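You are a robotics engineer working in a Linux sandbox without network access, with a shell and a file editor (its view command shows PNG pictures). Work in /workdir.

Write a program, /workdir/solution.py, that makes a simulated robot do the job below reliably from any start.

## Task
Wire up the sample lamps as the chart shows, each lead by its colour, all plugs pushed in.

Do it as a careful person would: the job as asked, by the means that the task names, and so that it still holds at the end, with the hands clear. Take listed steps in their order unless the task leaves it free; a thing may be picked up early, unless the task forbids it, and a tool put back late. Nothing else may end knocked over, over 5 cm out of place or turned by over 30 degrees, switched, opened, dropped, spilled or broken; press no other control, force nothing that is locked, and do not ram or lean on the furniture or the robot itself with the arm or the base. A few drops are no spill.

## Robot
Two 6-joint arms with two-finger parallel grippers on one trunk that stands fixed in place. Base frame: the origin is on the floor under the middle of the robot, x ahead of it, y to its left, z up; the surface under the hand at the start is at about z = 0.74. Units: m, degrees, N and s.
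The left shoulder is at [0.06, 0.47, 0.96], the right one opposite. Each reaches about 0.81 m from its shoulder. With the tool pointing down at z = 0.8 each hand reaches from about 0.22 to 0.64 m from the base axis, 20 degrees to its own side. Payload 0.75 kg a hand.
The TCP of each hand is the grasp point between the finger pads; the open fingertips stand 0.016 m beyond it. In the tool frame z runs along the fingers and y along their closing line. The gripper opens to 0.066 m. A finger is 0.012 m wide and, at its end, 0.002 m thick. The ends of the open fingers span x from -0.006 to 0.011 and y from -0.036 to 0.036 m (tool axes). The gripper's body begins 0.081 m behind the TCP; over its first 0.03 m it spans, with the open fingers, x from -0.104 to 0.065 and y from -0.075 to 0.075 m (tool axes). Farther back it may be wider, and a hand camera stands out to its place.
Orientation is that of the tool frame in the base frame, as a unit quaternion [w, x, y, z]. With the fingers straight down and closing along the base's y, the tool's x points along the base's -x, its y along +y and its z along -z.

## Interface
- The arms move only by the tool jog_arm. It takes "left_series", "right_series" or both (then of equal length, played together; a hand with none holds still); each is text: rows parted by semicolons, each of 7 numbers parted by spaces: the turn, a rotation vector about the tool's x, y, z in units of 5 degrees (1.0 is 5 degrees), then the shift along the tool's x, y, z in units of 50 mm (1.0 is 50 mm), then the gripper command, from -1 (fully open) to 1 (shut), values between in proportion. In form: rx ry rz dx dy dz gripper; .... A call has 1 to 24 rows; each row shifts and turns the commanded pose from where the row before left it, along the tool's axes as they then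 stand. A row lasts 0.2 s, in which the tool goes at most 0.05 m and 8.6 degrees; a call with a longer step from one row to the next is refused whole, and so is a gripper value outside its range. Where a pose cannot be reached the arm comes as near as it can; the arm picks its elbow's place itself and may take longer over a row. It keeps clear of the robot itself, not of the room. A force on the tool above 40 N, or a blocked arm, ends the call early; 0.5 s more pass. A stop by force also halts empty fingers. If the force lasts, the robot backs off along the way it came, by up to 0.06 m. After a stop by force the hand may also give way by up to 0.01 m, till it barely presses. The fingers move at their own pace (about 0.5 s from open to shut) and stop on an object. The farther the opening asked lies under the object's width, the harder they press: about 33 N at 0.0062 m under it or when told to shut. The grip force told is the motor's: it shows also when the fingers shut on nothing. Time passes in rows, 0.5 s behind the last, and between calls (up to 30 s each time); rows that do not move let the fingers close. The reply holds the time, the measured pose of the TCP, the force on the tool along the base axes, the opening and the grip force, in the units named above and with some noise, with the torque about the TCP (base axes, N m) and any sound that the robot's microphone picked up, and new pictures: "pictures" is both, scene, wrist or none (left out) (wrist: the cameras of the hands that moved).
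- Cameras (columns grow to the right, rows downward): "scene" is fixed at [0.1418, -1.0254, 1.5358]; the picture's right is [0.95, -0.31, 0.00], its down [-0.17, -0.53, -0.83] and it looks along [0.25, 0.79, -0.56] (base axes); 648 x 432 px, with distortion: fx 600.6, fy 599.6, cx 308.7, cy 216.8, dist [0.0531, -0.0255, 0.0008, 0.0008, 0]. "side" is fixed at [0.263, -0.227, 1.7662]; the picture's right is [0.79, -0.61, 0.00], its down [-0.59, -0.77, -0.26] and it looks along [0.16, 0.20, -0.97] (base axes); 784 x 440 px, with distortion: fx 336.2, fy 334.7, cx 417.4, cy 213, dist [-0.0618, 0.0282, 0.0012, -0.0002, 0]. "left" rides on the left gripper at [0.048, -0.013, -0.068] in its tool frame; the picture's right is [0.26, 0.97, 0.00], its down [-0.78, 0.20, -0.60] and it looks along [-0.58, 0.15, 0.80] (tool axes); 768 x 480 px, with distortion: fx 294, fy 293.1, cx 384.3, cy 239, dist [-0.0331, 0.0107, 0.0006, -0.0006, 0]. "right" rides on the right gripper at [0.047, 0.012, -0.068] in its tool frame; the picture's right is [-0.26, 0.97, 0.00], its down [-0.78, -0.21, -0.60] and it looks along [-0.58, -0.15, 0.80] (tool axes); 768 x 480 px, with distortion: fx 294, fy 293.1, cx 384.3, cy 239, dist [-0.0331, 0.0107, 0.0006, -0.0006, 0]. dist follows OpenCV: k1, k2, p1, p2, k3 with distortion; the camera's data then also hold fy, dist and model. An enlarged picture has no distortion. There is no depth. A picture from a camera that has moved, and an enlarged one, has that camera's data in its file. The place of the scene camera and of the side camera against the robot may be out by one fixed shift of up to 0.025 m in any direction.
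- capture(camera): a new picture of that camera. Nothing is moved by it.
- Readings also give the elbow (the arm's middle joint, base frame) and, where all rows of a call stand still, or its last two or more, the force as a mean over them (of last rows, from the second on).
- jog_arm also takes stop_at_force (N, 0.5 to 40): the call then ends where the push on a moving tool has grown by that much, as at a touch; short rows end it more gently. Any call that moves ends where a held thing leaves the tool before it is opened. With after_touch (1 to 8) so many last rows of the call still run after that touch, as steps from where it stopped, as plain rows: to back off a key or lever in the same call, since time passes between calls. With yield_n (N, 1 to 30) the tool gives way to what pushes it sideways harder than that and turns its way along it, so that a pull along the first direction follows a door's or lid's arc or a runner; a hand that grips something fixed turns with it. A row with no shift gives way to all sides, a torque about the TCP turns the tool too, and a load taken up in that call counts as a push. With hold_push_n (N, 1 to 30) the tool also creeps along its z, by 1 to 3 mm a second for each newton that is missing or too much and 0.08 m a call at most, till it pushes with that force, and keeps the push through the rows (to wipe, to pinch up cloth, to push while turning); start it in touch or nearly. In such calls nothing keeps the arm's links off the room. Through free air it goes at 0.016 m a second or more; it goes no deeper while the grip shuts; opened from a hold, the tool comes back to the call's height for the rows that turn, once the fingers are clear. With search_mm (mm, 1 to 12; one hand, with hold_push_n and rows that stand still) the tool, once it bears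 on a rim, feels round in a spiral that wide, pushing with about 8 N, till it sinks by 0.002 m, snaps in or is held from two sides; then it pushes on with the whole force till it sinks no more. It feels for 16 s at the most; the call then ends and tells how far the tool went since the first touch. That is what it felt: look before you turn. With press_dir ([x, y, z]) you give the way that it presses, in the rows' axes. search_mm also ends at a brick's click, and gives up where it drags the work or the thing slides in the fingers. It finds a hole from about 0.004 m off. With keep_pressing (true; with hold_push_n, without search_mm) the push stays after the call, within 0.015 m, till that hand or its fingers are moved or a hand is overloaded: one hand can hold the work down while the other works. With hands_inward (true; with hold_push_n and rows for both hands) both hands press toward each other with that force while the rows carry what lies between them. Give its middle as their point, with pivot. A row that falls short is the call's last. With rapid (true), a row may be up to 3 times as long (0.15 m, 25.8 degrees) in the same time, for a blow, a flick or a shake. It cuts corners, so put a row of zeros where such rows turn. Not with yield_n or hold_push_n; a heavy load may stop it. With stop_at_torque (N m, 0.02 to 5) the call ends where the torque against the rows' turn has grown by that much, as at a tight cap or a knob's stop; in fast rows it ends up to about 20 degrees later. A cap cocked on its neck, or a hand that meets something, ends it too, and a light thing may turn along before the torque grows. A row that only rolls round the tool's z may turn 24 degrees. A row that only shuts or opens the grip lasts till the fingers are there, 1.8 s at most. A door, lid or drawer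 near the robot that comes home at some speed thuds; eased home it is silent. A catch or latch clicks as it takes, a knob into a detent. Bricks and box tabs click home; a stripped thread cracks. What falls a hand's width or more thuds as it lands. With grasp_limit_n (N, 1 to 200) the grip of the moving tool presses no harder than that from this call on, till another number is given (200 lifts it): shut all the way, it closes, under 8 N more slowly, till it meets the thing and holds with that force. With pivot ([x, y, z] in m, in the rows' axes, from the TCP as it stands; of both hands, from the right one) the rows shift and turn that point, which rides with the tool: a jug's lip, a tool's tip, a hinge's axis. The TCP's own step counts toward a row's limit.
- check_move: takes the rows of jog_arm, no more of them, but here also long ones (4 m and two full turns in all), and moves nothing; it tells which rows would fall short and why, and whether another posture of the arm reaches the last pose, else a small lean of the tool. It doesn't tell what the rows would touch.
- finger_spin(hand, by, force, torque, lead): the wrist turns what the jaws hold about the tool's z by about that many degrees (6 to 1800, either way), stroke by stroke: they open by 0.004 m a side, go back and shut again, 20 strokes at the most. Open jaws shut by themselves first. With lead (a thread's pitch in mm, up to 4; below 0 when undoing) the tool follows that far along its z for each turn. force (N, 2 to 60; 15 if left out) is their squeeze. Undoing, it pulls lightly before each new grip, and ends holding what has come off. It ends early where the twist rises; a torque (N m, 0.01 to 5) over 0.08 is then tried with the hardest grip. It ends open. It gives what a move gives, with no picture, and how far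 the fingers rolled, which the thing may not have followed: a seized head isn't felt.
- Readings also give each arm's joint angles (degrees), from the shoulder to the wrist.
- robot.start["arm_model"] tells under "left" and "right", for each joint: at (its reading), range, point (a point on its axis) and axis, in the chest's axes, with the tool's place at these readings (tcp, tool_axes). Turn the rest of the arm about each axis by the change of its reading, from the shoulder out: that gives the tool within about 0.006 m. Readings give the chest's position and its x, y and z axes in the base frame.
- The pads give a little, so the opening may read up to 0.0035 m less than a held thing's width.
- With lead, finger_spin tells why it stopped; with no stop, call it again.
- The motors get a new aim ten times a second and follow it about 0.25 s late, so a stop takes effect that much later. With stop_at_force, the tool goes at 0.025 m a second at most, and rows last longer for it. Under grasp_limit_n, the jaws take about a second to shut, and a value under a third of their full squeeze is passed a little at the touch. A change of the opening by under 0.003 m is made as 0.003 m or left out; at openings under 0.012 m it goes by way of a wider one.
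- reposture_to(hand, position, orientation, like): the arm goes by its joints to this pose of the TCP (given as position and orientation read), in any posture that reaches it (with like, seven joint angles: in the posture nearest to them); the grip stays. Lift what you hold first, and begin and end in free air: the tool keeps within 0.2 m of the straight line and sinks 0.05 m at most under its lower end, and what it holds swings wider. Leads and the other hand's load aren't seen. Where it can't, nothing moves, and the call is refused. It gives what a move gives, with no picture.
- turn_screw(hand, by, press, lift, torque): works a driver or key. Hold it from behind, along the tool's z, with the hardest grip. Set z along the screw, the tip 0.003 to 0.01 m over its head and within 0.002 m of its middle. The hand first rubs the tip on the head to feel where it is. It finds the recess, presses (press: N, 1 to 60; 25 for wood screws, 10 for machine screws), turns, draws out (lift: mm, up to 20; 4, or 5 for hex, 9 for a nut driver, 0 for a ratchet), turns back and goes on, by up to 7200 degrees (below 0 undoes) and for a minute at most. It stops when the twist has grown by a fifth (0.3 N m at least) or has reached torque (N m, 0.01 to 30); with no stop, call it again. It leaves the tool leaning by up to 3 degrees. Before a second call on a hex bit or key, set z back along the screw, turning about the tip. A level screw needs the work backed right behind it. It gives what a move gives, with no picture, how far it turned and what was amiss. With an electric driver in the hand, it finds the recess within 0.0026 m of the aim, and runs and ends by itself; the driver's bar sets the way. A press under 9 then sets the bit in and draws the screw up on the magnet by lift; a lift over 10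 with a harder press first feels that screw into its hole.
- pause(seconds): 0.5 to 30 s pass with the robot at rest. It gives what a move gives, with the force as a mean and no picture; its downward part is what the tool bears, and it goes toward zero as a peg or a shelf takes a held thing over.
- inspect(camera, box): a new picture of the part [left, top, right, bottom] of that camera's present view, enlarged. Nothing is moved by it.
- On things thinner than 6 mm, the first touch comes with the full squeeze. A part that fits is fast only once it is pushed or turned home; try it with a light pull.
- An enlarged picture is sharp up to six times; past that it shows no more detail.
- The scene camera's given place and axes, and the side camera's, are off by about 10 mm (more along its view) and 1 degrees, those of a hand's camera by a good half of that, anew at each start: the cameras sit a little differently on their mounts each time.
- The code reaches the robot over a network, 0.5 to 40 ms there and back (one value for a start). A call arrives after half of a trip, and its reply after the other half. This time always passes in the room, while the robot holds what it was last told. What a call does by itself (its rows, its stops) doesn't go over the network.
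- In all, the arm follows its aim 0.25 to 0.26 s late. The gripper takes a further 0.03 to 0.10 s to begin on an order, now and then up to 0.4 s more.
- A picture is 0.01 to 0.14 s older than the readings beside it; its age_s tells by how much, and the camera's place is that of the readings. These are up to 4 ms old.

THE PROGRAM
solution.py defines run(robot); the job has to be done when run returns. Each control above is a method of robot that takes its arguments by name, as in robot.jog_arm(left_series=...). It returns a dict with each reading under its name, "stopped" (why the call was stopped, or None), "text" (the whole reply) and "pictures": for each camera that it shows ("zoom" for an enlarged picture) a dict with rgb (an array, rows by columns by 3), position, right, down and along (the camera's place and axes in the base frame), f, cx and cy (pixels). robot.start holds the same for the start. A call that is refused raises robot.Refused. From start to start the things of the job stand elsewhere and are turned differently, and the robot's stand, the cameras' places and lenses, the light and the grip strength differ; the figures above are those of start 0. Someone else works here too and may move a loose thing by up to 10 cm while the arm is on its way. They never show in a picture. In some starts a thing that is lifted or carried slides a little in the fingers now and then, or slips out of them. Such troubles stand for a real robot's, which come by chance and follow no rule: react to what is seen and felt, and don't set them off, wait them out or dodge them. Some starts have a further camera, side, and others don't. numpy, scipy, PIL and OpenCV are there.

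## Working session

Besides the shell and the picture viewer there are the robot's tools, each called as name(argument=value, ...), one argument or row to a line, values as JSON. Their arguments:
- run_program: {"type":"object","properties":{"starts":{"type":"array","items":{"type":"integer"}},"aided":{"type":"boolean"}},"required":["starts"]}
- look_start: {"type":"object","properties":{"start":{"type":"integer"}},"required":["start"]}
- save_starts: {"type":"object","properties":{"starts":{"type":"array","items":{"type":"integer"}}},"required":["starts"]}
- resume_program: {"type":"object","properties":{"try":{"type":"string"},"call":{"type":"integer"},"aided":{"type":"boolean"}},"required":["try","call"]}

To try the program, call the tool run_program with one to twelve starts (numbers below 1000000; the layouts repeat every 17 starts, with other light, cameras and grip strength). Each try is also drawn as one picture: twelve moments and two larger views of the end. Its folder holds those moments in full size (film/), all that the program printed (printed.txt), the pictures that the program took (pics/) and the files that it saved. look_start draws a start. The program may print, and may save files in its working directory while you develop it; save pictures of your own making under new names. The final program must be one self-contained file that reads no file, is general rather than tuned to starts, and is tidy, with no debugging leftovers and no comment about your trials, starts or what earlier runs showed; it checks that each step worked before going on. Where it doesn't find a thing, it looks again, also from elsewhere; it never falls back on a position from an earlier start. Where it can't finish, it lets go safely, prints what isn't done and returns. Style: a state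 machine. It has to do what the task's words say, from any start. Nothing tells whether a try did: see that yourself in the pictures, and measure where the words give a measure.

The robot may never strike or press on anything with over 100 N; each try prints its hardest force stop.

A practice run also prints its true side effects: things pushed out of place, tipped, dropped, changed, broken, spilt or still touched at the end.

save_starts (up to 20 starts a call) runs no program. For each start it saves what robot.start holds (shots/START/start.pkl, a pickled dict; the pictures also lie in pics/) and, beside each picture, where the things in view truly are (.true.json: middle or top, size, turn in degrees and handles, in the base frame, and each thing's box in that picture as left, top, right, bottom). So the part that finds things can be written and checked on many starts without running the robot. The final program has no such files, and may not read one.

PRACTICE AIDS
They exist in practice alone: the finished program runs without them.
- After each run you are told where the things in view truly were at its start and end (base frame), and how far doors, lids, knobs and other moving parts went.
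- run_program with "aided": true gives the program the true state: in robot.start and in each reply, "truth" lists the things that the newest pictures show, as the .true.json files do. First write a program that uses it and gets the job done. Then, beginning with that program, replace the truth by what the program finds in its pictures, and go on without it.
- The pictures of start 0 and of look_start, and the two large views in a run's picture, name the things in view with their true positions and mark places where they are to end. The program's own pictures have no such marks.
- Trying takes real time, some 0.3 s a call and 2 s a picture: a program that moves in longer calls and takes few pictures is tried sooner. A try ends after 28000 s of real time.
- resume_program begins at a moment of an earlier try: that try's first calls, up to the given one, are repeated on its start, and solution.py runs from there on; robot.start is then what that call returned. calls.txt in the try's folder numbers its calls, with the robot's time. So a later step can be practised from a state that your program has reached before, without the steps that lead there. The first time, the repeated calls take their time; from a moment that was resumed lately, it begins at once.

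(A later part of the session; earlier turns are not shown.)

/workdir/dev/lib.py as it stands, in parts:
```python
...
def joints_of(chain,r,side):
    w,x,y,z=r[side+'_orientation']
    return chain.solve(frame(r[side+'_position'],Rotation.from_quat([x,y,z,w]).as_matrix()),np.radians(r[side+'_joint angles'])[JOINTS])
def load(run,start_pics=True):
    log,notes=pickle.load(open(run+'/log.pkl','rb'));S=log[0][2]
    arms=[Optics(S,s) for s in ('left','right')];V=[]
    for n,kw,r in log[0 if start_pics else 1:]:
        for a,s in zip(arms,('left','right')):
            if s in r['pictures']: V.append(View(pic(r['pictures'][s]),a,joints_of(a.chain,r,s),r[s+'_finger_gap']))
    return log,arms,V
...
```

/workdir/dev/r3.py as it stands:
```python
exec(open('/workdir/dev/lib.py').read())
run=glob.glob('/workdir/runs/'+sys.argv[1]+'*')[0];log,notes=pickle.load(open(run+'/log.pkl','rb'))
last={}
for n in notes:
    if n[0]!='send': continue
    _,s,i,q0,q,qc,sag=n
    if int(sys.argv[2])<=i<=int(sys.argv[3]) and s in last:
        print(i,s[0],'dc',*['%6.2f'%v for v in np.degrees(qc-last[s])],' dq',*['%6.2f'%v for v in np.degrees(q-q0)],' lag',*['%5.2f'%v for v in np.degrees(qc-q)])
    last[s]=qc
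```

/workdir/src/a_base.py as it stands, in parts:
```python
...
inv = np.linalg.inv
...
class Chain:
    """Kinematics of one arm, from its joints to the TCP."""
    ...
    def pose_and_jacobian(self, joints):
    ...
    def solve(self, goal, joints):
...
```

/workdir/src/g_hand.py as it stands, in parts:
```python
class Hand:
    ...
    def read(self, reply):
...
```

run_program(
  starts=[119,125,127,132],
)

```text
start 119: the program ran to its end; ended at 929 s after 511 calls; force stops 5, the hardest at 48 N; side effects: none; picture: runs/016_start119/film.png
truly, at the start (base frame, m): red lead middle [0.329, 0.059, 0.742]; red plug middle [0.402, 0.14, 0.747], turned -56.0 degrees; red plug middle [0.432, 0.098, 0.747], turned -55.0 degrees; orange lead middle [0.326, 0.353, 0.742]; orange plug middle [0.429, 0.391, 0.747], turned -83.0 degrees; orange plug middle [0.435, 0.34, 0.747], turned -83.0 degrees; blue lead middle [0.294, -0.078, 0.742]; blue plug middle [0.403, -0.062, 0.747], turned -96.0 degrees; blue plug middle [0.398, -0.114, 0.747], turned -96.0 degrees; green lead middle [0.319, -0.197, 0.742]; green plug middle [0.422, -0.158, 0.747], turned -83.0 degrees; green plug middle [0.428, -0.21, 0.747], turned -83.0 degrees; yellow lead middle [0.355, -0.379, 0.742]; yellow plug middle [0.45, -0.323, 0.747], turned -73.0 degrees; yellow plug middle [0.465, -0.373, 0.747], turned -73.0 degrees; purple lead middle [0.31, 0.011, 0.744]
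truly, at the end (base frame, m): red lead middle [0.397, 0.136, 0.755]; red plug middle [0.495, 0.22, 0.77], turned -90.0 degrees; red plug middle [0.496, 0.048, 0.77], turned -90.0 degrees; orange lead middle [0.39, 0.29, 0.754]; orange plug middle [0.495, 0.325, 0.77], turned -90.0 degrees; orange plug middle [0.495, 0.26, 0.77], turned -90.0 degrees; blue lead middle [0.394, -0.142, 0.754]; blue plug middle [0.495, -0.072, 0.77], turned -90.0 degrees; blue plug middle [0.495, -0.214, 0.769], turned -90.0 degrees; green lead middle [0.401, -0.285, 0.756]; green plug middle [0.495, -0.255, 0.769], turned -88.0 degrees; green plug middle [0.495, -0.319, 0.769], turned -91.0 degrees; yellow lead middle [0.404, -0.078, 0.763]; yellow plug middle [0.496, -0.032, 0.77], turned -135.0 degrees; yellow plug middle [0.495, -0.144, 0.77], turned -90.0 degrees; purple lead middle [0.391, 0.058, 0.755]
[148] TROUBLE AIM NotSeen('the plug in the fingers')
[168] TROUBLE PUSH Stopped('stopped in row 4 (right hand): the force on the tool passed its limit at 40 N (the readings are from after the stop); the commanded pose is n
[173] MISSED 7
[180] MISSED 7
[189] TROUBLE PUSH Stopped('stopped in row 4 (right hand): the force on the tool passed its limit at 40 N (the readings are from after the stop); the commanded pose is n
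[190] TROUBLE AIM Stopped('stopped in row 5 (right hand): the force on the tool passed its limit at 40 N (the readings are from after the stop); the commanded pose is n
[191] TROUBLE CARRY Stopped('stopped in row 3 (right hand): the force on the tool passed its limit at 48 N (the readings are from after the stop); the commanded pose is n
[233] TROUBLE PUSH Stopped('stopped in row 4 (left hand): the force on the tool passed its limit at 40 N (the readings are from after the stop); the commanded pose is no
[386] TROUBLE AIM NotSeen('the plug well in the fingers')
[415] look 1/1
[419] look 0/1
[423] look 0/1
[427] look 0/1
[431] look 0/1
[435] look 0/1
[445] inspect -0.7/0.9 -1.1/1.0 -1.7/1.0 -1.8/1.0 -0.9/0.3 -1.1/1.0 -0.4/1.0 -1.0/1.0 -0.5/1.0 -0.1/1.0 -0.9/1.0 -0.3/1.0 -0.6/0.9 -0.4/1.0
[447] look 1/2
[451] look 0/2
[455] look 0/2
[459] look 0/2
[463] look 0/2
[467] look 0/2
[477] inspect -0.6/0.9 -1.1/1.0 -1.3/1.0 -1.3/1.0 -0.7/0.4 -1.1/1.0 -0.3/1.0 -0.9/1.0 -0.7/1.0 -0.3/1.0 -0.5/1.0 0.0/1.0 -0.5/1.0 -0.2/0.9
[479] look 1/2
[483] look 0/2
[487] look 0/2
[491] look 0/2
[495] look 0/2
[499] look 0/2
[509] inspect -0.7/0.9 -1.1/1.0 -1.4/1.0 -1.4/1.0 -0.3/0.3 -1.2/1.0 -0.3/1.0 -1.0/1.0 -0.6/1.0 -0.2/1.0 -0.6/1.0 -0.1/1.0 -0.6/1.0 -0.5/0.9
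Not done: black plug in socket 5 from the left, purple plug in socket 8 from the left
calls 512 time 928.9 cpu 62

start 125: the program ran to its end; ended at 867 s after 483 calls; force stops 3, the hardest at 40 N; side effects: none; picture: runs/016_start125/film.png
truly, at the start (base frame, m): red lead middle [0.333, 0.064, 0.742]; red plug middle [0.424, 0.125, 0.747], turned -70.0 degrees; red plug middle [0.442, 0.076, 0.747], turned -70.0 degrees; orange lead middle [0.311, 0.394, 0.742]; orange plug middle [0.416, 0.36, 0.747], turned -122.0 degrees; orange plug middle [0.388, 0.315, 0.747], turned -122.0 degrees; blue lead middle [0.257, -0.037, 0.742]; blue plug middle [0.363, -0.009, 0.747], turned -89.0 degrees; blue plug middle [0.364, -0.061, 0.747], turned -89.0 degrees; green lead middle [0.346, -0.163, 0.742]; green plug middle [0.456, -0.167, 0.747], turned -106.0 degrees; green plug middle [0.443, -0.217, 0.747], turned -106.0 degrees; yellow lead middle [0.306, -0.333, 0.742]; yellow plug middle [0.406, -0.288, 0.747], turned -80.0 degrees; yellow plug middle [0.416, -0.34, 0.747], turned -80.0 degrees; purple lead middle [0.35, -0.105, 0.75]
truly, at the end (base frame, m): red lead middle [0.424, 0.138, 0.763]; red plug middle [0.496, 0.22, 0.77], turned -89.0 degrees; red plug middle [0.496, 0.048, 0.77], turned -91.0 degrees; orange lead middle [0.39, 0.298, 0.754]; orange plug middle [0.495, 0.325, 0.769], turned -90.0 degrees; orange plug middle [0.496, 0.26, 0.769], turned -90.0 degrees; blue lead middle [0.394, -0.144, 0.754]; blue plug middle [0.496, -0.072, 0.769], turned -90.0 degrees; blue plug middle [0.496, -0.214, 0.77], turned -90.0 degrees; green lead middle [0.401, -0.299, 0.754]; green plug middle [0.496, -0.254,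 0.77], turned -89.0 degrees; green plug middle [0.496, -0.319, 0.77], turned -90.0 degrees; yellow lead middle [0.407, -0.072, 0.753]; yellow plug middle [0.496, -0.032, 0.77], turned -90.0 degrees; yellow plug middle [0.496, -0.144, 0.77], turned -91.0 degrees; purple lead middle [0.439, 0.11, 0.764]
[101] TROUBLE AIM NotSeen('the plug in the fingers')
[117] TROUBLE AIM NotSeen('the plug in the fingers')
[198] TROUBLE AIM NotSeen('the plug in the fingers')
[314] look 0/4
[336] TROUBLE PUSH Stopped('stopped in row 3 (left hand): the force on the tool passed its limit at 40 N (the readings are from after the stop); the commanded pose is no
[347] TROUBLE PUSH Stopped('stopped in row 4 (left hand): the force on the tool passed its limit at 40 N (the readings are from after the stop); the commanded pose is no
[349] TROUBLE AIM NotSeen('the plug in the fingers')
[350] TROUBLE CARRY Stopped('stopped in row 2 (left hand): the force on the tool passed its limit at 40 N (the readings are from after the stop); the commanded pose is no
[356] look 0/4
[360] look 0/4
[380] MISSED 11
[395] look 0/3
[399] look 0/3
[418] MISSED 9
[436] TROUBLE APPROACH NotSeen('the plug where it lay')
[443] TROUBLE APPROACH NotSeen('the plug where it lay')
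[450] TROUBLE APPROACH NotSeen('the plug where it lay')
[461] inspect -3.2/0.1 -0.4/1.0 -0.4/1.0 0.1/1.0 -0.2/0.2 -0.7/1.0 -0.2/1.0 0.2/1.0 0.2/1.0 0.0/1.0 -0.3/1.0 -0.1/1.0 -0.1/1.0 -0.1/0.9
[471] inspect -3.4/0.1 -0.7/1.0 -0.5/1.0 0.1/1.0 0.7/0.2 -0.4/1.0 0.2/1.0 0.9/1.0 0.2/1.0 -0.2/1.0 -0.5/1.0 -0.3/1.0 0.2/1.0 0.2/0.9
[481] inspect -3.2/0.1 -0.5/1.0 -0.1/1.0 0.5/1.0 0.3/0.2 -0.2/1.0 0.2/1.0 0.8/1.0 0.1/1.0 -0.3/1.0 -0.5/1.0 0.1/1.0 0.0/1.0 0.0/0.9
Not done: black plug in socket 1 from the left, black plug in socket 5 from the left
calls 484 time 867.0 cpu 55

start 127: the program ran to its end; ended at 1177 s after 617 calls; force stops 2, the hardest at 40 N; side effects: none; picture: runs/016_start127/film.png
truly, at the start (base frame, m): red lead middle [0.295, 0.13, 0.742]; red plug middle [0.405, 0.123, 0.747], turned -107.0 degrees; red plug middle [0.39, 0.073, 0.747], turned -107.0 degrees; orange lead middle [0.259, 0.272, 0.742]; orange plug middle [0.343, 0.343, 0.747], turned -64.0 degrees; orange plug middle [0.366, 0.296, 0.747], turned -64.0 degrees; blue lead middle [0.277, -0.129, 0.742]; blue plug middle [0.373, -0.075, 0.747], turned -75.0 degrees; blue plug middle [0.387, -0.125, 0.747], turned -75.0 degrees; green lead middle [0.348, -0.099, 0.75]; green plug middle [0.451, -0.078, 0.747], turned -90.0 degrees; green plug middle [0.451, -0.13, 0.747], turned -90.0 degrees; yellow lead middle [0.254, -0.251, 0.742]; yellow plug middle [0.359, -0.284, 0.747], turned -121.0 degrees; yellow plug middle [0.332, -0.328, 0.747], turned -121.0 degrees; purple lead middle [0.283, -0.006, 0.742]
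truly, at the end (base frame, m): red lead middle [0.409, 0.146, 0.793]; red plug middle [0.495, 0.22, 0.77], turned -34.0 degrees; red plug middle [0.495, 0.047, 0.77], turned -87.0 degrees; orange lead middle [0.39, 0.282, 0.755]; orange plug middle [0.495, 0.325, 0.77], turned -89.0 degrees; orange plug middle [0.496, 0.26, 0.77], turned -90.0 degrees; blue lead middle [0.394, -0.143, 0.755]; blue plug middle [0.495, -0.072, 0.77], turned -89.0 degrees; blue plug middle [0.496, -0.214, 0.77], turned -91.0 degrees; green lead middle [0.403, -0.252, 0.761]; green plug middle [0.495, -0.254, 0.77], turned -91.0 degrees; green plug middle [0.494, -0.319, 0.77], turned -91.0 degrees; yellow lead middle [0.427, -0.134, 0.781]; yellow plug middle [0.496, -0.032, 0.77], turned -90.0 degrees; yellow plug middle [0.496, -0.144, 0.77], turned -89.0 degrees; purple lead middle [0.391, 0.064, 0.754]
[59] TROUBLE AIM NotSeen('the plug in the fingers')
[96] TROUBLE AIM NotSeen('the plug in the fingers')
[196] TROUBLE AIM NotSeen('the plug in the fingers')
[288] MISSED 8
[293] MISSED 8
[298] MISSED 8
[305] MISSED 8
[312] MISSED 8
[317] MISSED 8
[318] TROUBLE AIM NotSeen('the plug going in')
[395] look 2/3 left red [425.6 165.8 747.1] -130 -> None 6.2
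[420] TROUBLE AIM NotSeen('the plug in the fingers')
[436] TROUBLE AIM NotSeen('the plug in the fingers')
[466] look 1/2 left black [440.4 277.2 746.9] 121 -> None 6.2
[469] TROUBLE APPROACH NotSeen('the plug where it lay')
[488] TROUBLE PUSH Stopped('stopped in row 2 (left hand): the force on the tool passed its limit at 40 N (the readings are from after the stop); the commanded pose is no
[505] look 1/1 left black [440.  276.9 746.9] 122 -> None 6.2
[520] TROUBLE LOOK Stopped('stopped in row 6 (left hand): the force on the tool passed its limit at 40 N (the readings are from after the stop); the commanded pose is no
[525] look 0/1
[529] look 0/1
[533] look 0/1
[537] look 0/1
[541] look 0/1
[551] inspect 0.7/0.9 -1.0/1.0 -0.2/1.0 -0.3/1.0 5.9/0.1 0.3/1.0 -0.8/1.0 0.0/1.0 0.4/1.0 -0.1/1.0 -0.3/1.0 -0.3/1.0 -0.1/1.0 -1.3/1.0
[553] look 0/1
[557] look 0/1
[561] look 1/1
[565] look 0/1
[569] look 0/1
[573] look 0/1
[583] inspect 0.4/0.9 -0.8/1.0 -0.1/1.0 -0.1/1.0 5.9/0.1 0.5/1.0 -0.8/1.0 -1.0/1.0 0.6/1.0 -0.3/1.0 -0.8/1.0 -0.5/1.0 -0.4/1.0 -1.4/0.9
[585] look 0/1
[589] look 0/1
[593] look 0/1
[597] look 0/1
[601] look 0/1
[605] look 0/1
[615] inspect 0.3/0.9 -1.0/1.0 -0.3/1.0 -0.2/1.0 -2.9/0.1 0.2/1.0 -0.9/1.0 -0.5/1.0 0.4/1.0 0.3/1.0 -0.4/1.0 -0.5/1.0 -0.4/0.9 -1.6/0.9
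Not done: black plug in socket 5 from the left
calls 618 time 1177.1 cpu 79

start 132: the program ran to its end; ended at 640 s after 344 calls; force stops 15, the hardest at 42 N; side effects: none; picture: runs/016_start132/film.png
truly, at the start (base frame, m): red lead middle [0.404, -0.05, 0.743]; red plug middle [0.483, 0.028, 0.747], turned -58.0 degrees; red plug middle [0.507, -0.016, 0.747], turned -62.0 degrees; orange lead middle [0.361, 0.23, 0.742]; orange plug middle [0.457, 0.284, 0.747], turned -74.0 degrees; orange plug middle [0.471, 0.234, 0.747], turned -74.0 degrees; blue lead middle [0.373, -0.221, 0.742]; blue plug middle [0.476, -0.179, 0.747], turned -82.0 degrees; blue plug middle [0.482, -0.231, 0.747], turned -81.0 degrees; green lead middle [0.301, -0.266, 0.744]; green plug middle [0.407, -0.301, 0.747], turned -117.0 degrees; green plug middle [0.391, -0.315, 0.747], turned -105.0 degrees; yellow lead middle [0.308, -0.354, 0.742]; yellow plug middle [0.41, -0.396, 0.747], turned -126.0 degrees; yellow plug middle [0.379, -0.438, 0.747], turned -126.0 degrees; purple lead middle [0.36, -0.137, 0.742]
truly, at the end (base frame, m): red lead middle [0.422, -0.109, 0.765]; red plug middle [0.274, -0.209, 0.747], turned 124.0 degrees; red plug middle [0.545, -0.053, 0.771], turned -88.0 degrees; orange lead middle [0.44, 0.192, 0.754]; orange plug middle [0.546, 0.225, 0.77], turned -90.0 degrees; orange plug middle [0.546, 0.16, 0.77], turned -90.0 degrees; blue lead middle [0.444, -0.241, 0.752]; blue plug middle [0.545, -0.173, 0.769], turned -88.0 degrees; blue plug middle [0.545, -0.314, 0.77], turned -90.0 degrees; green lead middle [0.335, -0.296, 0.745]; green plug middle [0.415, -0.285, 0.749], turned -126.0 degrees;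 green plug middle [0.453, -0.35, 0.748], turned -109.0 degrees; yellow lead middle [0.414, -0.245, 0.755]; yellow plug middle [0.545, -0.133, 0.771], turned -87.0 degrees; yellow plug middle [0.381, -0.423, 0.747], turned -178.0 degrees; purple lead middle [0.437, -0.048, 0.748]
re from after the stop); the commanded pose is n
[212] TROUBLE CARRY Stopped('stopped in row 3 (right hand): the force on the tool passed its limit at 40 N (the readings are from after the stop); the commanded pose is n
[231] TROUBLE PUSH Stopped('stopped in row 4 (right hand): the force on the tool passed its limit at 40 N (the readings are from after the stop); the commanded pose is n
[232] TROUBLE AIM Stopped('stopped in row 6 (right hand): the force on the tool passed its limit at 40 N (the readings are from after the stop); the commanded pose is n
[233] TROUBLE CARRY Stopped('stopped in row 3 (right hand): the force on the tool passed its limit at 40 N (the readings are from after the stop); the commanded pose is n
[262] TROUBLE APPROACH NotSeen('the plug where it lay')
[284] TROUBLE PUSH Stopped('stopped in row 4 (right hand): the force on the tool passed its limit at 40 N (the readings are from after the stop); the commanded pose is n
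[285] TROUBLE AIM Stopped('stopped in row 7 (right hand): the force on the tool passed its limit at 40 N (the readings are from after the stop); the commanded pose is n
[286] TROUBLE CARRY Stopped('stopped in row 3 (right hand): the force on the tool passed its limit at 42 N (the readings are from after the stop); the commanded pose is n
[306] TROUBLE PUSH Stopped('stopped in row 4 (right hand): the force on the tool passed its limit at 40 N (the readings are from after the stop); the commanded pose is n
[313] MISSED 5
[320] MISSED 5
[327] TROUBLE PUSH Stopped('stopped in row 4 (right hand): the force on the tool passed its limit at 40 N (the readings are from after the stop); the commanded pose is n
[337] TROUBLE PUSH Stopped('stopped in row 3 (right hand): the force on the tool passed its limit at 40 N (the readings are from after the stop); the commanded pose is n
[338] TROUBLE AIM Stopped('stopped in row 4 (right hand): the force on the tool passed its limit at 40 N (the readings are from after the stop); the commanded pose is n
[339] TROUBLE CARRY Stopped('stopped in row 3 (right hand): the force on the tool passed its limit at 40 N (the readings are from after the stop); the commanded pose is n
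[344] HEARD thud
Not done: red plug in socket 4 from the left, black plug in socket 5 from the left, purple plug in socket 6 from the left, yellow plug in socket 9 from the left, yellow plug in socket 11 from the left, green plug in socket 13 from the left, green plug in socket 14 from the left
calls 345 time 639.8 cpu 49
```

```bash
cd /workdir; cat > dev/ln.sh <<'E'
#!/bin/bash
# ln.sh RUN from to
awk -F'[][]' -v a=$2 -v b=$3 '$2>=a && $2<=b' /workdir/runs/$1*/lines.txt | grep -v ' gap ' | sed 's/stopped in row \([0-9]*\) ([a-z]* hand): the force on the tool passed its limit at/r\1/; s/(the readings.*//; s/  */ /g; s/\[ /[/g' | cut -c1-120
E
chmod +x dev/ln.sh; dev/ln.sh 016_start119 138 235; echo; dev/ln.sh 016_start132 215 234;  dev/ln.sh 016_start132 268 330
```

```text
[140] hover 0.5 [424.2 191.4 746.5] 0.82
[145] grip 0.0128 [0.6 -0.7 0.1] [13.6 11.9 14.1 9.8 13.6]
[148] held [0.4 0.1 0.5] [0. 0.8 -0.1] 0.18 0.18
[148] TROUBLE AIM NotSeen('the plug in the fingers')
[155] look 10/10 right purple [410.2 -21.1 747. ] 10 -> 7 0.7
[158] hover 1.2 [409.3 -21.8 747. ] 0.98
[161] grip 0.0128 [-0.1 -1.4 0.7] [40. 39.5 39.2 37.5 37.4]
[164] held [1.2 -0.1 0.4] [0.1 -1.1 0.2] 0.69 0.73
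[166] push enter [-7.6 -0.1 0.3] [-0.2 0.6 -0.2] [-19.5 -21.3 7. ] False
[167] push 6 [-6. -0.4 0.2] [-0.4 0.5 0. ] [-15. -9.3 3.7] False
[168] TROUBLE PUSH Stopped('r4 40 N 
[170] held [0.3 -0.1 -0.1] [0.1 -1.1 0.4] 0.69 0.76
[172] push enter [-9.7 -1.2 -6. ] [-0.5 0.7 -0.2] [-7.3 -6.8 4.2] False
[173] push 6 [-9.5 -0.9 -6.3] [-0.6 0.8 -0.3] [-26.5 -22. 4.3] False
[173] MISSED 7
[175] held [-0.4 -0. 0.3] [0.1 0.7 0.2] 0.69 0.73
[179] push enter [-10.1 4.5 -2.2] [0.1 0.6 -0.1] [-14.4 -14. 4.2] False
[180] push 6 [-9.9 4.4 -2.4] [-0.1 0.6 0.2] [-16. -5.3 3.3] False
[180] MISSED 7
[182] held [0.6 -0.1 -0.4] [0.1 -0.6 0.2] 0.69 0.76
[186] push enter [-8.1 -0.3 1.8] [0. 0.3 -0. ] [-16.5 -18.7 3.4] False
[187] push 6 [-5.1 -0.1 1.8] [-0.4 0.3 -0.2] [-24.4 -21.9 3.9] False
[188] push 15 [-3.9 -0.2 1.5] [-0.5 -0.1 0.2] [-19.2 -1.2 2.3] False
[189] TROUBLE PUSH Stopped('r4 40 N 
[190] TROUBLE AIM Stopped('r5 40 N 
[191] TROUBLE CARRY Stopped('r3 48 N 
[197] look 8/10 right green [424.4 -162.8 747.1] 7 -> 12 0.0
[200] hover 0.8 [424. -162.9 746.7] 0.97
[203] grip 0.0128 [-0.8 0.6 1.2] [45.1 44.3 44.4 42.2 42.1]
[206] held [1.8 -0.1 -0.2] [-0.2 1.7 0.5] 0.71 0.71
[209] push enter [-8.4 0.1 -1.2] [-0.2 0.3 -0.1] [-10.2 -3.8 1.4] False
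[210] push 6 [-6.4 -0.1 -1.2] [-0.2 0.6 0.5] [-14.3 -2.8 -0.7] False
[211] push 15 [-2.7 0.2 -1.4] [-0.2 0.1 0.5] [-20.5 -2.7 -1.6] False
[212] push 20 [0.1 0.1 -1.4] [-0.1 -0. 0.6] [-23.8 -3.8 -4.6] True
[216] seated 12 [-0.7 -0.3 -0.5] [-1.8 0.9 0.1] 0.96
[219] look 7/9 left black [425.7 190.3 746.9] 23 -> 4 0.0
[222] hover 1.1 [426.4 190.5 746.3] 0.88
[225] grip 0.0128 [0.1 -0.9 1.1] [13.8 13. 14.8 11.8 15. ]
[228] held [2. 0.6 -0. ] [0.1 -9.9 -0.9] 0.36 0.44
[231] push enter [-7.3 -0.5 -0.4] [-0.1 0.2 0.1] [-14.2 9.3 1.6] False
[232] push 6 [-7.2 -0.7 -0.5] [0.3 0.6 -0.1] [-24.1 12.2 3.8] False
[233] TROUBLE PUSH Stopped('r4 40 N 
[235] held [0.1 0.4 -0.6] [0.1 5.9 -0.5] 0.56 0.58

[218] look 8/8 right yellow [416.8 -396.4 747.1] -36 -> 8 0.0
[221] hover 0.7 [417.4 -396.2 746.8] 0.99
[224] grip 0.0129 [-0.3 1.2 0. ] [3.3 4.6 2.1 5.3 1.2]
[227] held [0.7 0.1 -0. ] [0. -1. -0.] 0.84 0.84
[229] push enter [-7.9 -0.1 -0.5] [0.1 0.1 -0.3] [-18.3 -13.7 4.7] False
[230] push 6 [-6.2 0.1 -0.6] [-0.1 0.5 -0.1] [-26.9 -15. 3.2] False
[231] TROUBLE PUSH Stopped('r4 40 N 
[232] TROUBLE AIM Stopped('r6 40 N 
[233] TROUBLE CARRY Stopped('r3 40 N 
[269] hover 0.3 [537.7 -135.2 747.1] 0.99
[273] grip 0.0129 [-1. -0. -1.] [72.5 63.4 79.8 54. 84.2]
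[276] held [0.9 -0.1 -0.3] [0.2 -0.3 0.3] 0.64 0.69
[280] push enter [-7.5 -0.3 0. ] [-0.4 0.2 0.1] [-17.3 -12.5 3.4] False
[281] push 6 [-5.6 -0.3 -0.1] [-0.6 0.3 0.2] [-25.3 -12.5 2.3] False
[282] push 15 [-3.9 -0. -0.3] [-0.7 0.1 0.6] [-28.8 -10.5 3.2] False
[283] push 20 [-1.2 0. 0.4] [-0.7 -0.5 0.8] [-33.8 -11.7 -1.2] False
[284] TROUBLE PUSH Stopped('r4 40 N 
[285] TROUBLE AIM Stopped('r7 40 N 
[286] TROUBLE CARRY Stopped('r3 42 N 
[292] look 7/7 right purple [463.7 -77.2 746.9] 11 -> 5 1.6
[295] hover 1.0 [464.7 -77.1 746.7] 0.98
[298] grip 0.0129 [-1.5 -0.9 0.3] [39.1 42.2 35.7 43.8 34. ]
[301] held [0.7 -0. 0.5] [-0. 0.6 0.3] 0.71 0.71
[304] push enter [-7.3 -0.4 -0.5] [-0.1 0.4 -0.6] [-20.5 -19.7 6.3] False
[305] push 6 [-6.5 -0.5 -0.4] [-0.2 0.1 -0.3] [-25.7 -19.4 4.9] False
[306] TROUBLE PUSH Stopped('r4 40 N 
[308] held [0. -0. 0.] [-0. -0.1 0.2] 0.71 0.71
[312] push enter [-9.4 -2.2 -4.5] [-0.5 0.7 -0.3] [-18.6 -15.8 3.6] False
[313] push 6 [-9.2 -1.4 -5.4] [-0.5 0.8 -0.3] [-28.3 -20.3 6. ] False
[313] MISSED 5
[315] held [0.3 -0.1 -0.3] [0.1 -1.3 0.3] 0.69 0.76
[319] push enter [-8.2 1.2 -1.6] [-0.4 0.6 -0.6] [-22.4 -21.2 7.1] False
[320] push 6 [-8.1 1.2 -1.9] [-0.5 0.6 -0.5] [-18.4 -10.4 7.6] False
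[320] MISSED 5
[322] held [0.3 -0.1 -0.2] [0.1 -0.5 0.3] 0.69 0.76
[325] push enter [-7.8 -0.6 -0.2] [0.1 0.2 -0.2] [-18.8 -16.5 4.1] False
[326] push 6 [-5.1 -0.3 -0.2] [-0. 0.1 0.1] [-23. -16.7 4.5] False
[327] TROUBLE PUSH Stopped('r4 40 N 
[329] held [-0.4 -0.1 0.3] [0. 1.4 0.1] 0.71 0.71
```

```bash
cd /workdir; python3 dev/r3.py 016_start119 165 173; python3 dev/r3.py 016_start132 304 312; python3 - <<'E'
exec(open('/workdir/dev/lib.py').read())
np.set_printoptions(precision=1,suppress=True)
for name,ii in (('016_start119',(168,189,190,233)),('016_start132',(231,284,306,327))):
    log,notes=pickle.load(open('runs/'+name+'/log.pkl','rb'))
    for i in ii:
        r=log[i][2];s='right' if 'right_series' in log[i][1] else 'left';print(i,r.get('heard'),r['stopped'][60:],r[s+'_wrist_force'],np.array(r[s+'_position'])*1000-np.array(log[i-1][2][s+'_position'])*1000)
c=Chain(log[0][2],'right')
for i in (305,230):
    q=joints_of(c,log[i][2],'right');J=c.pose_and_jacobian(q)[1];print(np.degrees(q));F=np.array([.12,1.1,.4,.16,.21,.16])*np.array([3,3,5,.7,1.5,.7])
    w=np.linalg.solve(J,[1,0,0,0,0,0]);print('dq per mm',np.degrees(w)/100,'/10');print((inv(J.T)*F*np.sign(w))[:3]); print(J*1000)
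E
```

```text
165 r dc  -0.82   1.01  -2.37   2.29   1.82  -2.82  dq  -0.86   0.83  -1.93   2.11   1.24  -2.54  lag -0.11 -0.38 -1.10  0.25  0.37 -0.58
166 r dc  -0.65   1.27  -2.66   0.93   1.09  -1.68  dq  -0.57   1.27  -2.97   1.70   1.95  -2.22  lag -0.18 -0.38 -0.79 -0.52 -0.49 -0.04
167 r dc  -1.04  -0.08  -0.53  -1.01  -0.21  -0.17  dq  -0.10   0.21  -0.36  -0.07   0.13  -0.33  lag -1.12 -0.67 -0.97 -1.46 -0.83  0.13
168 r dc  -1.59  -0.04  -0.96  -1.48  -0.26  -0.33  dq  -0.13   0.31  -0.47  -0.56  -0.13  -0.29  lag -2.59 -1.02 -1.46 -2.38 -0.97  0.08
169 r dc   3.69  -3.75   4.88   1.21  -0.57   1.79  dq   1.14  -1.10   2.71  -1.02  -0.88   2.02  lag -0.04 -3.67  0.71 -0.15 -0.66 -0.14
170 r dc   0.00   0.00   0.00   0.00   0.00   0.00  dq   0.01  -0.01   0.03  -0.01  -0.01   0.02  lag -0.05 -3.66  0.68 -0.15 -0.65 -0.15
171 r dc  -0.72   0.40  -1.91   2.35   1.09  -1.59  dq  -0.58  -0.15  -0.57   2.18   0.75  -1.28  lag -0.19 -3.10 -0.66  0.02 -0.31 -0.47
172 r dc  -0.70   3.71  -2.22   0.54   0.57  -1.31  dq  -0.44   1.58  -2.09   0.74   0.80  -1.11  lag -0.46 -0.98 -0.79 -0.18 -0.54 -0.66
173 r dc  -1.03  -0.08  -0.54  -1.03  -0.23  -0.16  dq   0.00   0.24  -0.49   0.11   0.39  -0.13  lag -1.50 -1.30 -0.84 -1.32 -1.16 -0.70
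304 r dc  -0.83   1.27  -2.74   1.25   1.45  -1.60  dq  -0.45   1.18  -2.73   1.40   2.18  -1.15  lag -0.23 -0.49 -0.87 -0.17 -0.55 -0.46
305 r dc  -1.05  -0.09  -0.59  -0.53  -0.16  -0.23  dq  -0.01   0.00   0.11  -0.46  -0.30   0.11  lag -1.27 -0.59 -1.57 -0.24 -0.41 -0.81
306 r dc  -1.61  -0.05  -1.07  -0.72  -0.17  -0.47  dq  -0.14   0.35  -0.77   0.35   0.50  -0.96  lag -2.74 -0.99 -1.87 -1.31 -1.08 -0.32
307 r dc   3.79  -4.23   5.87  -1.07  -1.03   3.35  dq   1.04  -1.46   3.80  -2.49  -1.56   3.20  lag  0.01 -3.77  0.20  0.11 -0.54 -0.17
308 r dc   0.00   0.00   0.00   0.00   0.00   0.00  dq   0.01  -0.03   0.03  -0.01  -0.00   0.02  lag  0.00 -3.74  0.16  0.12 -0.54 -0.19
309 r dc  -0.56   0.38  -1.57   1.11  -0.15  -0.95  dq  -0.30   0.04  -0.59   1.12  -0.59  -0.69  lag -0.26 -3.41 -0.81  0.11 -0.11 -0.45
310 r dc  -0.11  -0.09   0.82   0.04   0.60  -0.21  dq  -0.18  -0.14   0.38   0.03   0.05  -0.31  lag -0.19 -3.36 -0.37  0.12  0.45 -0.35
311 r dc   0.25   2.72  -1.05   0.02   0.15   0.33  dq  -0.02   0.30  -0.52   0.63   0.49  -0.56  lag  0.08 -0.93 -0.90 -0.49  0.11  0.54
312 r dc  -0.81   1.11  -2.59   1.01   0.98  -1.83  dq  -0.32   1.21  -2.30   1.18   1.35  -1.43  lag -0.40 -1.04 -1.20 -0.67 -0.25  0.14
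168 None its limit at 40 N (the readings are from after the stop); the commanded pose is now the measured one [6.4, 7.5, -0.5] [ 3.3 -0.2  0. ]
189 snap its limit at 40 N (the readings are from after the stop); the commanded pose is now the measured one [3.2, 5.5, 3.5] [ 3.5 -0.1 -0.6]
190 None its limit at 40 N (the readings are from after the stop); the commanded pose is now the measured one [4.0, 3.7, -4.5] [-0.8 -0.9 -0.2]
233 None ts limit at 40 N (the readings are from after the stop); the commanded pose is now the measured one [-0.3, -0.1, 0.8] [-0.3 -0.4 -0.4]
231 None its limit at 40 N (the readings are from after the stop); the commanded pose is now the measured one [-3.5, -2.3, 3.5] [ 2.3 -0.5 -0.1]
284 snap its limit at 40 N (the readings are from after the stop); the commanded pose is now the measured one [-3.5, -3.1, 3.4] [ 1.5 -0.5  0.6]
306 None its limit at 40 N (the readings are from after the stop); the commanded pose is now the measured one [-8.4, -9.8, 4.4] [ 1.8 -0.1  0. ]
327 None its limit at 40 N (the readings are from after the stop); the commanded pose is now the measured one [-6.8, -8.3, 4.8] [ 1.3 -0.2 -0.2]
[ 46.7  59.2  54.9 -15.6  31.8  64.5]
dq per mm [-0.7  1.7 -3.5  1.5  1.5 -2.2] /10
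[[ 0.5  9.8 12.1  0.3  0.8  0.4]
 [-0.4 10.4 12.9  0.   1.1 -0. ]
 [-0.  -6.4 -0.6  0.1  0.5  0.1]]
[[-472.6 -124.8 -195.   -81.7  -78.2   -0. ]
 [ 483.7 -132.7 -207.3   60.9 -150.    -0.1]
 [   0.  -675.7 -387.4  -25.9 -106.3   -0.1]
 [   0.  -728.3 -728.3  625.3 -776.9  493. ]
 [   0.   685.2  685.2  664.6  579.5  316.8]
 [1000.     0.     0.  -409.  -246.2 -810.3]]
[ 39.   50.   66.9 -16.8  50.5  48.3]
dq per mm [-0.7  1.6 -3.1  0.5  1.3 -1.3] /10
[[ 0.4  9.  11.   0.1  0.7  0.3]
 [-0.5  7.3  8.9  0.   0.8 -0.1]
 [-0.  -5.9  0.3  0.1  0.6  0.1]]
[[-331.5 -138.1 -252.6 -108.6 -126.5   -0. ]
 [ 480.5 -111.8 -204.5  102.  -149.8   -0.1]
 [   0.  -582.  -314.   -39.8  -38.6   -0. ]
 [   0.  -629.3 -629.3  693.  -704.1  321. ]
 [   0.   777.2  777.2  561.   661.5  -27.6]
 [1000.     0.    -0.  -452.8 -258.1 -946.7]]
```

```bash
cd /workdir && ls && ls src dev runs && wc -l src/* && cat src/a_base.py src/g_hand.py
```

```text
__pycache__
dev
pics
runs
shots
solution.py
src
start0
v
dev:
arm1.py
ba.py
base.py
build.sh
chk.py
e1.py
e2.py
e3.py
e4.py
e5.py
e6.py
e7.py
fing.py
fit.py
geo.py
geo2.py
harness.py
kin.py
lib.py
ln.sh
mont.py
q1.py
q10.py
q2.py
q3.py
q4.py
q5.py
q6.py
q7.py
q8.py
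q9.py
r1.py
r2.py
r3.py
r4.py
r5.py
s1.py
show.py
t1.py
t2.py
t3.py
vis1.py

runs:
002_start9
003_start0
004_start0
004_start1
005_start0
006_start0
007_start0
008_start0
009_start0
010_start102
011_start103
011_start104
011_start105
011_start106
011_start107
011_start108
011_start109
011_start110
011_start111
011_start112
011_start113
011_start114
012_start115
012_start116
012_start117
012_start118
013_start0
014_start0
015_start0
016_start119
016_start125
016_start127
016_start132

src:
a_base.py
c_calib.py
d_row.py
e_chart.py
f_plug.py
g_hand.py
h_plan.py
i_states.py
  121 src/a_base.py
  186 src/c_calib.py
  166 src/d_row.py
   49 src/e_chart.py
  215 src/f_plug.py
  135 src/g_hand.py
  117 src/h_plan.py
  287 src/i_states.py
 1276 total
from collections import Counter
from contextlib import suppress
from dataclasses import dataclass
from enum import Enum, auto
from itertools import combinations, product

import cv2
import numpy as np
from scipy.optimize import least_squares
from scipy.sparse import coo_matrix
from scipy.sparse.csgraph import connected_components
from scipy.spatial.transform import Rotation

inv = np.linalg.inv
norm = np.linalg.norm

TABLE_Z = 0.74
SOCKET_HEIGHT = 0.03
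HUES = {'red': (-25, 13, 0.08), 'orange': (13, 39, 0.08), 'yellow': (39, 80, 0.08),
        'green': (80, 180, 0.06), 'blue': (180, 245, 0.3), 'purple': (245, 320, 0.08)}
LYING_SPREAD = (6, 6, 0.7, 3, 2, 15)
TILTED_SPREAD = (6, 6, 5, 8, 10, 15)
HELD_SPREAD = (3, 0.5, 3, 1, 6, 1)
SEATED_SPREAD = (4, 1, 1, 8, 2, 2)
JOINTS = [0, 1, 3, 4, 5, 6]
FINGERTIP = (0.0035, 0.0, 0.016)
FINGER = np.array([[-1.3, 0, 16], [8.5, 0, 16], [8.5, 1.3, 16], [-1.3, 1.3, 16],
                   [-32, 2, -80], [16, 3, -56], [12, 70, -56], [-32, 130, -60]]) / 1000
FINGER_EDGES = np.array([[[-4.45, 0.72, 6], [-1.3, 0, 16]], [[-1.3, 0, 16], [8.5, 0, 16]],
                         [[8.5, 1.3, 16], [8.7, 8.4, 8]]]) / 1000


class NotSeen(Exception):
    """Something that is needed does not show in the pictures."""


class Stopped(Exception):
    """A move did not reach its end."""


def turn(vector):
    """Rotation matrix of a rotation vector."""
    return cv2.Rodrigues(np.asarray(vector, float))[0]


def turn_vector(matrix):
    return Rotation.from_matrix(matrix).as_rotvec()


def frame(place=(0, 0, 0), axes=None):
    pose = np.eye(4)
    pose[:3, 3] = place
    if axes is not None:
        pose[:3, :3] = axes
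    return pose


def twist(step):
    return frame(step[:3], turn(step[3:]))


def carry(pose, points):
    return np.asarray(points) @ pose[:3, :3].T + pose[:3, 3]


def heading(place, yaw=0.0, roll=0.0):
    """Frame whose x points level at that yaw and which is rolled about it (degrees)."""
    return frame(place, turn([0, 0, np.radians(yaw)]) @ turn([np.radians(roll), 0, 0]))


def tool_pose(place, yaw=0.0, pitch=0.0, roll=0.0):
    """Fingers down, then tipped forward by pitch (degrees)."""
    down = turn([0, -np.radians(pitch), 0]) @ np.diag([-1.0, 1.0, -1.0])
    return heading(place, yaw, roll) @ frame(axes=down)


def pose_gap(goal, pose):
    """Shift and turn from pose to goal, in base axes."""
    return np.r_[goal[:3, 3] - pose[:3, 3], turn_vector(goal[:3, :3] @ pose[:3, :3].T)]


def camera_pose(picture):
    axes = np.array([picture['right'], picture['down'], picture['along']]).T
    return frame(picture['position'], Rotation.from_matrix(axes).as_matrix())


class Chain:
    """Kinematics of one arm, from its joints to the TCP."""

    def __init__(self, start, side):
        model, chest = start['arm_model'][side], np.round(start['chest position'], 3)
        self.rest = np.radians(model['at'])[JOINTS]
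        self.limits = np.radians(model['range'])[JOINTS]
        self.points = np.array(model['point'])[JOINTS] + chest
        self.axes = np.array(model['axis'])[JOINTS]
        self.axes /= norm(self.axes, axis=1)[:, None]
        axes = Rotation.from_matrix(np.array(model['tool_axes']).T).as_matrix()
        self.tool = frame(model['tcp'] + chest, axes)

    def pose_and_jacobian(self, joints):
        pose, points, axes = np.eye(4), [], []
        for point, axis, angle in zip(self.points, self.axes, joints - self.rest):
            points.append(carry(pose, point))
            axes.append(pose[:3, :3] @ axis)
            rotation = turn(axis * angle)
            pose = pose @ frame(point - rotation @ point, rotation)
        pose = pose @ self.tool
        return pose, np.hstack([np.cross(axes, pose[:3, 3] - np.array(points)), axes]).T

    def pose(self, joints):
        return self.pose_and_jacobian(joints)[0]

    def solve(self, goal, joints):
        for _ in range(40):
            pose, jacobian = self.pose_and_jacobian(joints)
            gap = pose_gap(goal, pose)
            if np.abs(gap).max() < 1e-6:
                break
            step = np.linalg.solve(jacobian.T @ jacobian + 1e-6 * np.eye(6), jacobian.T @ gap)
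            joints = joints + step * min(1, 0.3 / np.abs(step).max())
        return joints


class Hand:
    """One arm. Its poses are those of the point between the fingertips, where that truly is."""

    TIP = frame(FINGERTIP)
    FRICTION = np.radians([0.12, 0.15, 0.4, 0.16, 0.21, 0.16])
    FRICTION_BY_LEVER = np.radians([0, 1.8, 0, 0, 0, 0])
    SAG_BY_LEVER = np.radians([0, 3.0, 1.0, 2.8, 1.5, 0])
    STIFFNESS = np.degrees([3.0, 3.0, 5.0, 0.7, 1.5, 0.7])

    def __init__(self, robot, side):
        self.robot, self.side, self.sign = robot, side, 1 if side == 'left' else -1
        self.optics = Optics(robot.start, side)
        self.chain, self.white, self.snapped = self.optics.chain, None, False
        self.read(robot.start)
        self.command, self.grip, self.bias, self.adrift = self.joints, -1.0, np.zeros(6), True

    def read(self, reply):
        w, x, y, z = reply[self.side + '_orientation']
        tcp = frame(reply[self.side + '_position'], Rotation.from_quat([x, y, z, w]).as_matrix())
        self.joints = self.chain.solve(tcp, np.radians(reply[self.side + '_joint angles'])[JOINTS])
        self.opening = reply[self.side + '_finger_gap']
        self.force = np.array(reply[self.side + '_wrist_force'])
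        self.snapped |= 'snap' in str(reply.get('heard'))
        if reply.get('heard') and reply['heard']!='snap': say('HEARD',reply['heard']) #DEV

    @property
    def pose(self):
        return self.pose_at(self.joints)

    @property
    def holds_plug(self):
        return self.grip == 1 and 0.0105 < self.opening < 0.0145

    def pose_at(self, joints):
        return self.optics.base @ self.chain.pose(joints + self.optics.offsets) @ self.TIP

    def joints_for(self, pose, near):
        """The joint angles for a pose that lie nearest to the given ones."""
        tcp = inv(self.optics.base) @ pose @ inv(self.TIP)
        x, y, _ = tcp[:3, 3] - self.chain.points[0]
        joints = self.chain.solve(tcp, np.r_[np.arctan2(-self.sign * y, x), np.radians([20, 110, 0, 40, 20])])
        flipped = self.chain.solve(tcp, joints + [0, 0, 0, np.pi, -2 * joints[4], np.pi])
        both = (np.array([joints, flipped]) - self.optics.offsets + np.pi) % (2 * np.pi) - np.pi
        low, high = self.chain.limits.T
        allowed = [angles for angles in both if np.minimum(angles - low, high - angles).min() > np.radians(2)]
        if not allowed or norm(pose_gap(tcp, self.chain.pose(joints))) > 1e-4:
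            raise Stopped('out of reach')
        return min(allowed, key=lambda angles: norm(angles - near))

    def lead(self, joints, ways):
        """How far the command has to lead the joints, against weight and friction, to turn them in those ways."""
        lever = self.chain.pose_and_jacobian(joints)[1][2]
        return ways * (self.FRICTION + self.FRICTION_BY_LEVER * np.abs(lever)) + self.SAG_BY_LEVER * lever + self.bias

    def send(self, commands, **options):
        """Take the commanded pose through these joint angles."""
        rows, last = [], self.command
        for joints in commands:
            whole = pose_gap(self.chain.pose(joints), self.chain.pose(last))
            parts = int(max(norm(whole[:3]) / 0.045, np.degrees(norm(whole[3:])) / 8)) + 1
            poses = [self.chain.pose(between) for between in np.linspace(last, joints, parts + 1)]
            for step in map(np.matmul, map(inv, poses), poses[1:]):
                row = *np.degrees(turn_vector(step[:3, :3])) / 5, *step[:3, 3] / 0.05, self.grip
                rows.append(' '.join(f'{value:.5f}' for value in row))
            last = joints
        q0=self.joints #DEV
        for first in range(0, len(rows), 24):
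            reply = self.robot.jog_arm(**{self.side + '_series': '; '.join(rows[first:first + 24])}, **options)
            self.read(reply)
            if first+24>=len(rows) or reply['stopped']: NOTES.append(('send',self.side,len(REC.log)-1,q0,self.joints,last,self.bias)) #DEV
            if reply['stopped']:
                self.command, self.adrift = self.joints + self.lead(self.joints, 0), True
                raise Stopped(reply['stopped'])
        self.command = last
        return reply

    def route(self, start, end, pace):
        """Joint angles along a straight line of the fingertips that ends slowly, the wrist's joints turning evenly."""
        here, there = self.pose_at(start)[:3, 3], self.pose_at(end)[:3, 3]
        count = int(1.5 * max(norm(there - here), 0.2 * np.abs(end - start).max()) / pace) + 2
        route = []
        for share in np.sin(np.linspace(0, np.pi / 2, count + 1)[1:-1]):
            joints, place = start + share * (end - start), here + share * (there - here)
            for _ in range(3):
                jacobian = self.chain.pose_and_jacobian(joints + self.optics.offsets)[1]
                joints[:3] += np.linalg.solve(jacobian[:3, :3], place - self.pose_at(joints)[:3, 3])
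            route.append(joints)
        return route + [end]

    def glide(self, *poses, pace):
        """Go through poses at no more than pace (metres a row). Returns what the joints fall short by."""
        route = [self.joints]
        for pose in poses:
            route += self.route(route[-1], self.joints_for(pose, route[-1]), pace)
        commands = [joints + self.lead(joints, np.sign(joints - last)) for last, joints in zip(route, route[1:])]
        self.send(commands + commands[-1:])
        return route[-1] - self.joints

    def move(self, *poses, pace=0.04, within=np.inf):
        """Glide through free air, learn from what is left over, and settle on the last pose."""
        for _ in range(3):
            self.bias = np.clip(self.bias + 0.7 * self.glide(*poses, pace=pace), -0.02, 0.02)
            poses, gap = poses[-1:], pose_gap(poses[-1], self.pose)
            if within<1: say('   gap',gap[:3]*1000,np.degrees(gap[3:]),level=3) #DEV
            if norm(gap * [1, 1, 1, 0.04, 0.04, 0.04]) < within:
                break

    def push(self, pose, force, point):
        """Aim so far beyond a pose that the soft joints bear on a point with that force."""
        joints = self.joints_for(pose, self.joints)
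        tcp, jacobian = self.chain.pose_and_jacobian(joints + self.optics.offsets)
        torques = jacobian.T @ np.r_[force, np.cross(point - carry(self.optics.base, tcp[:3, 3]), force)]
        ways = np.sign(np.linalg.lstsq(jacobian, np.r_[force, 0, 0, 0], rcond=0.01)[0])
        command = joints + self.lead(joints, ways) + torques / self.STIFFNESS
        self.send([*np.linspace(self.command, command, 4)[1:], command])

    def set_opening(self, opening):
        self.grip = float(np.clip(1 - opening / 0.033, -1, 1))
        self.send([self.command])

    def set_posture(self, pose):
        """Go to a pose in free air by the joints, which also makes the commanded pose known."""
        joints = self.joints_for(pose, self.chain.rest)
        tcp = self.chain.pose(joints)
        x, y, z, w = Rotation.from_matrix(tcp[:3, :3]).as_quat().tolist()
        self.read(self.robot.reposture_to(hand=self.side, position=tcp[:3, 3].tolist(), orientation=[w, x, y, z],
                                          like=np.insert(np.degrees(joints), 2, 0).tolist()))
        self.command, self.bias, self.adrift = joints, np.zeros(6), False

    def look(self):
        reply = self.send([self.command], pictures='wrist')
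        taken = reply['pictures'][self.side], self.optics, self.joints, self.opening
        return View(*taken) if self.white is None else Sight(*taken, self.white)
```

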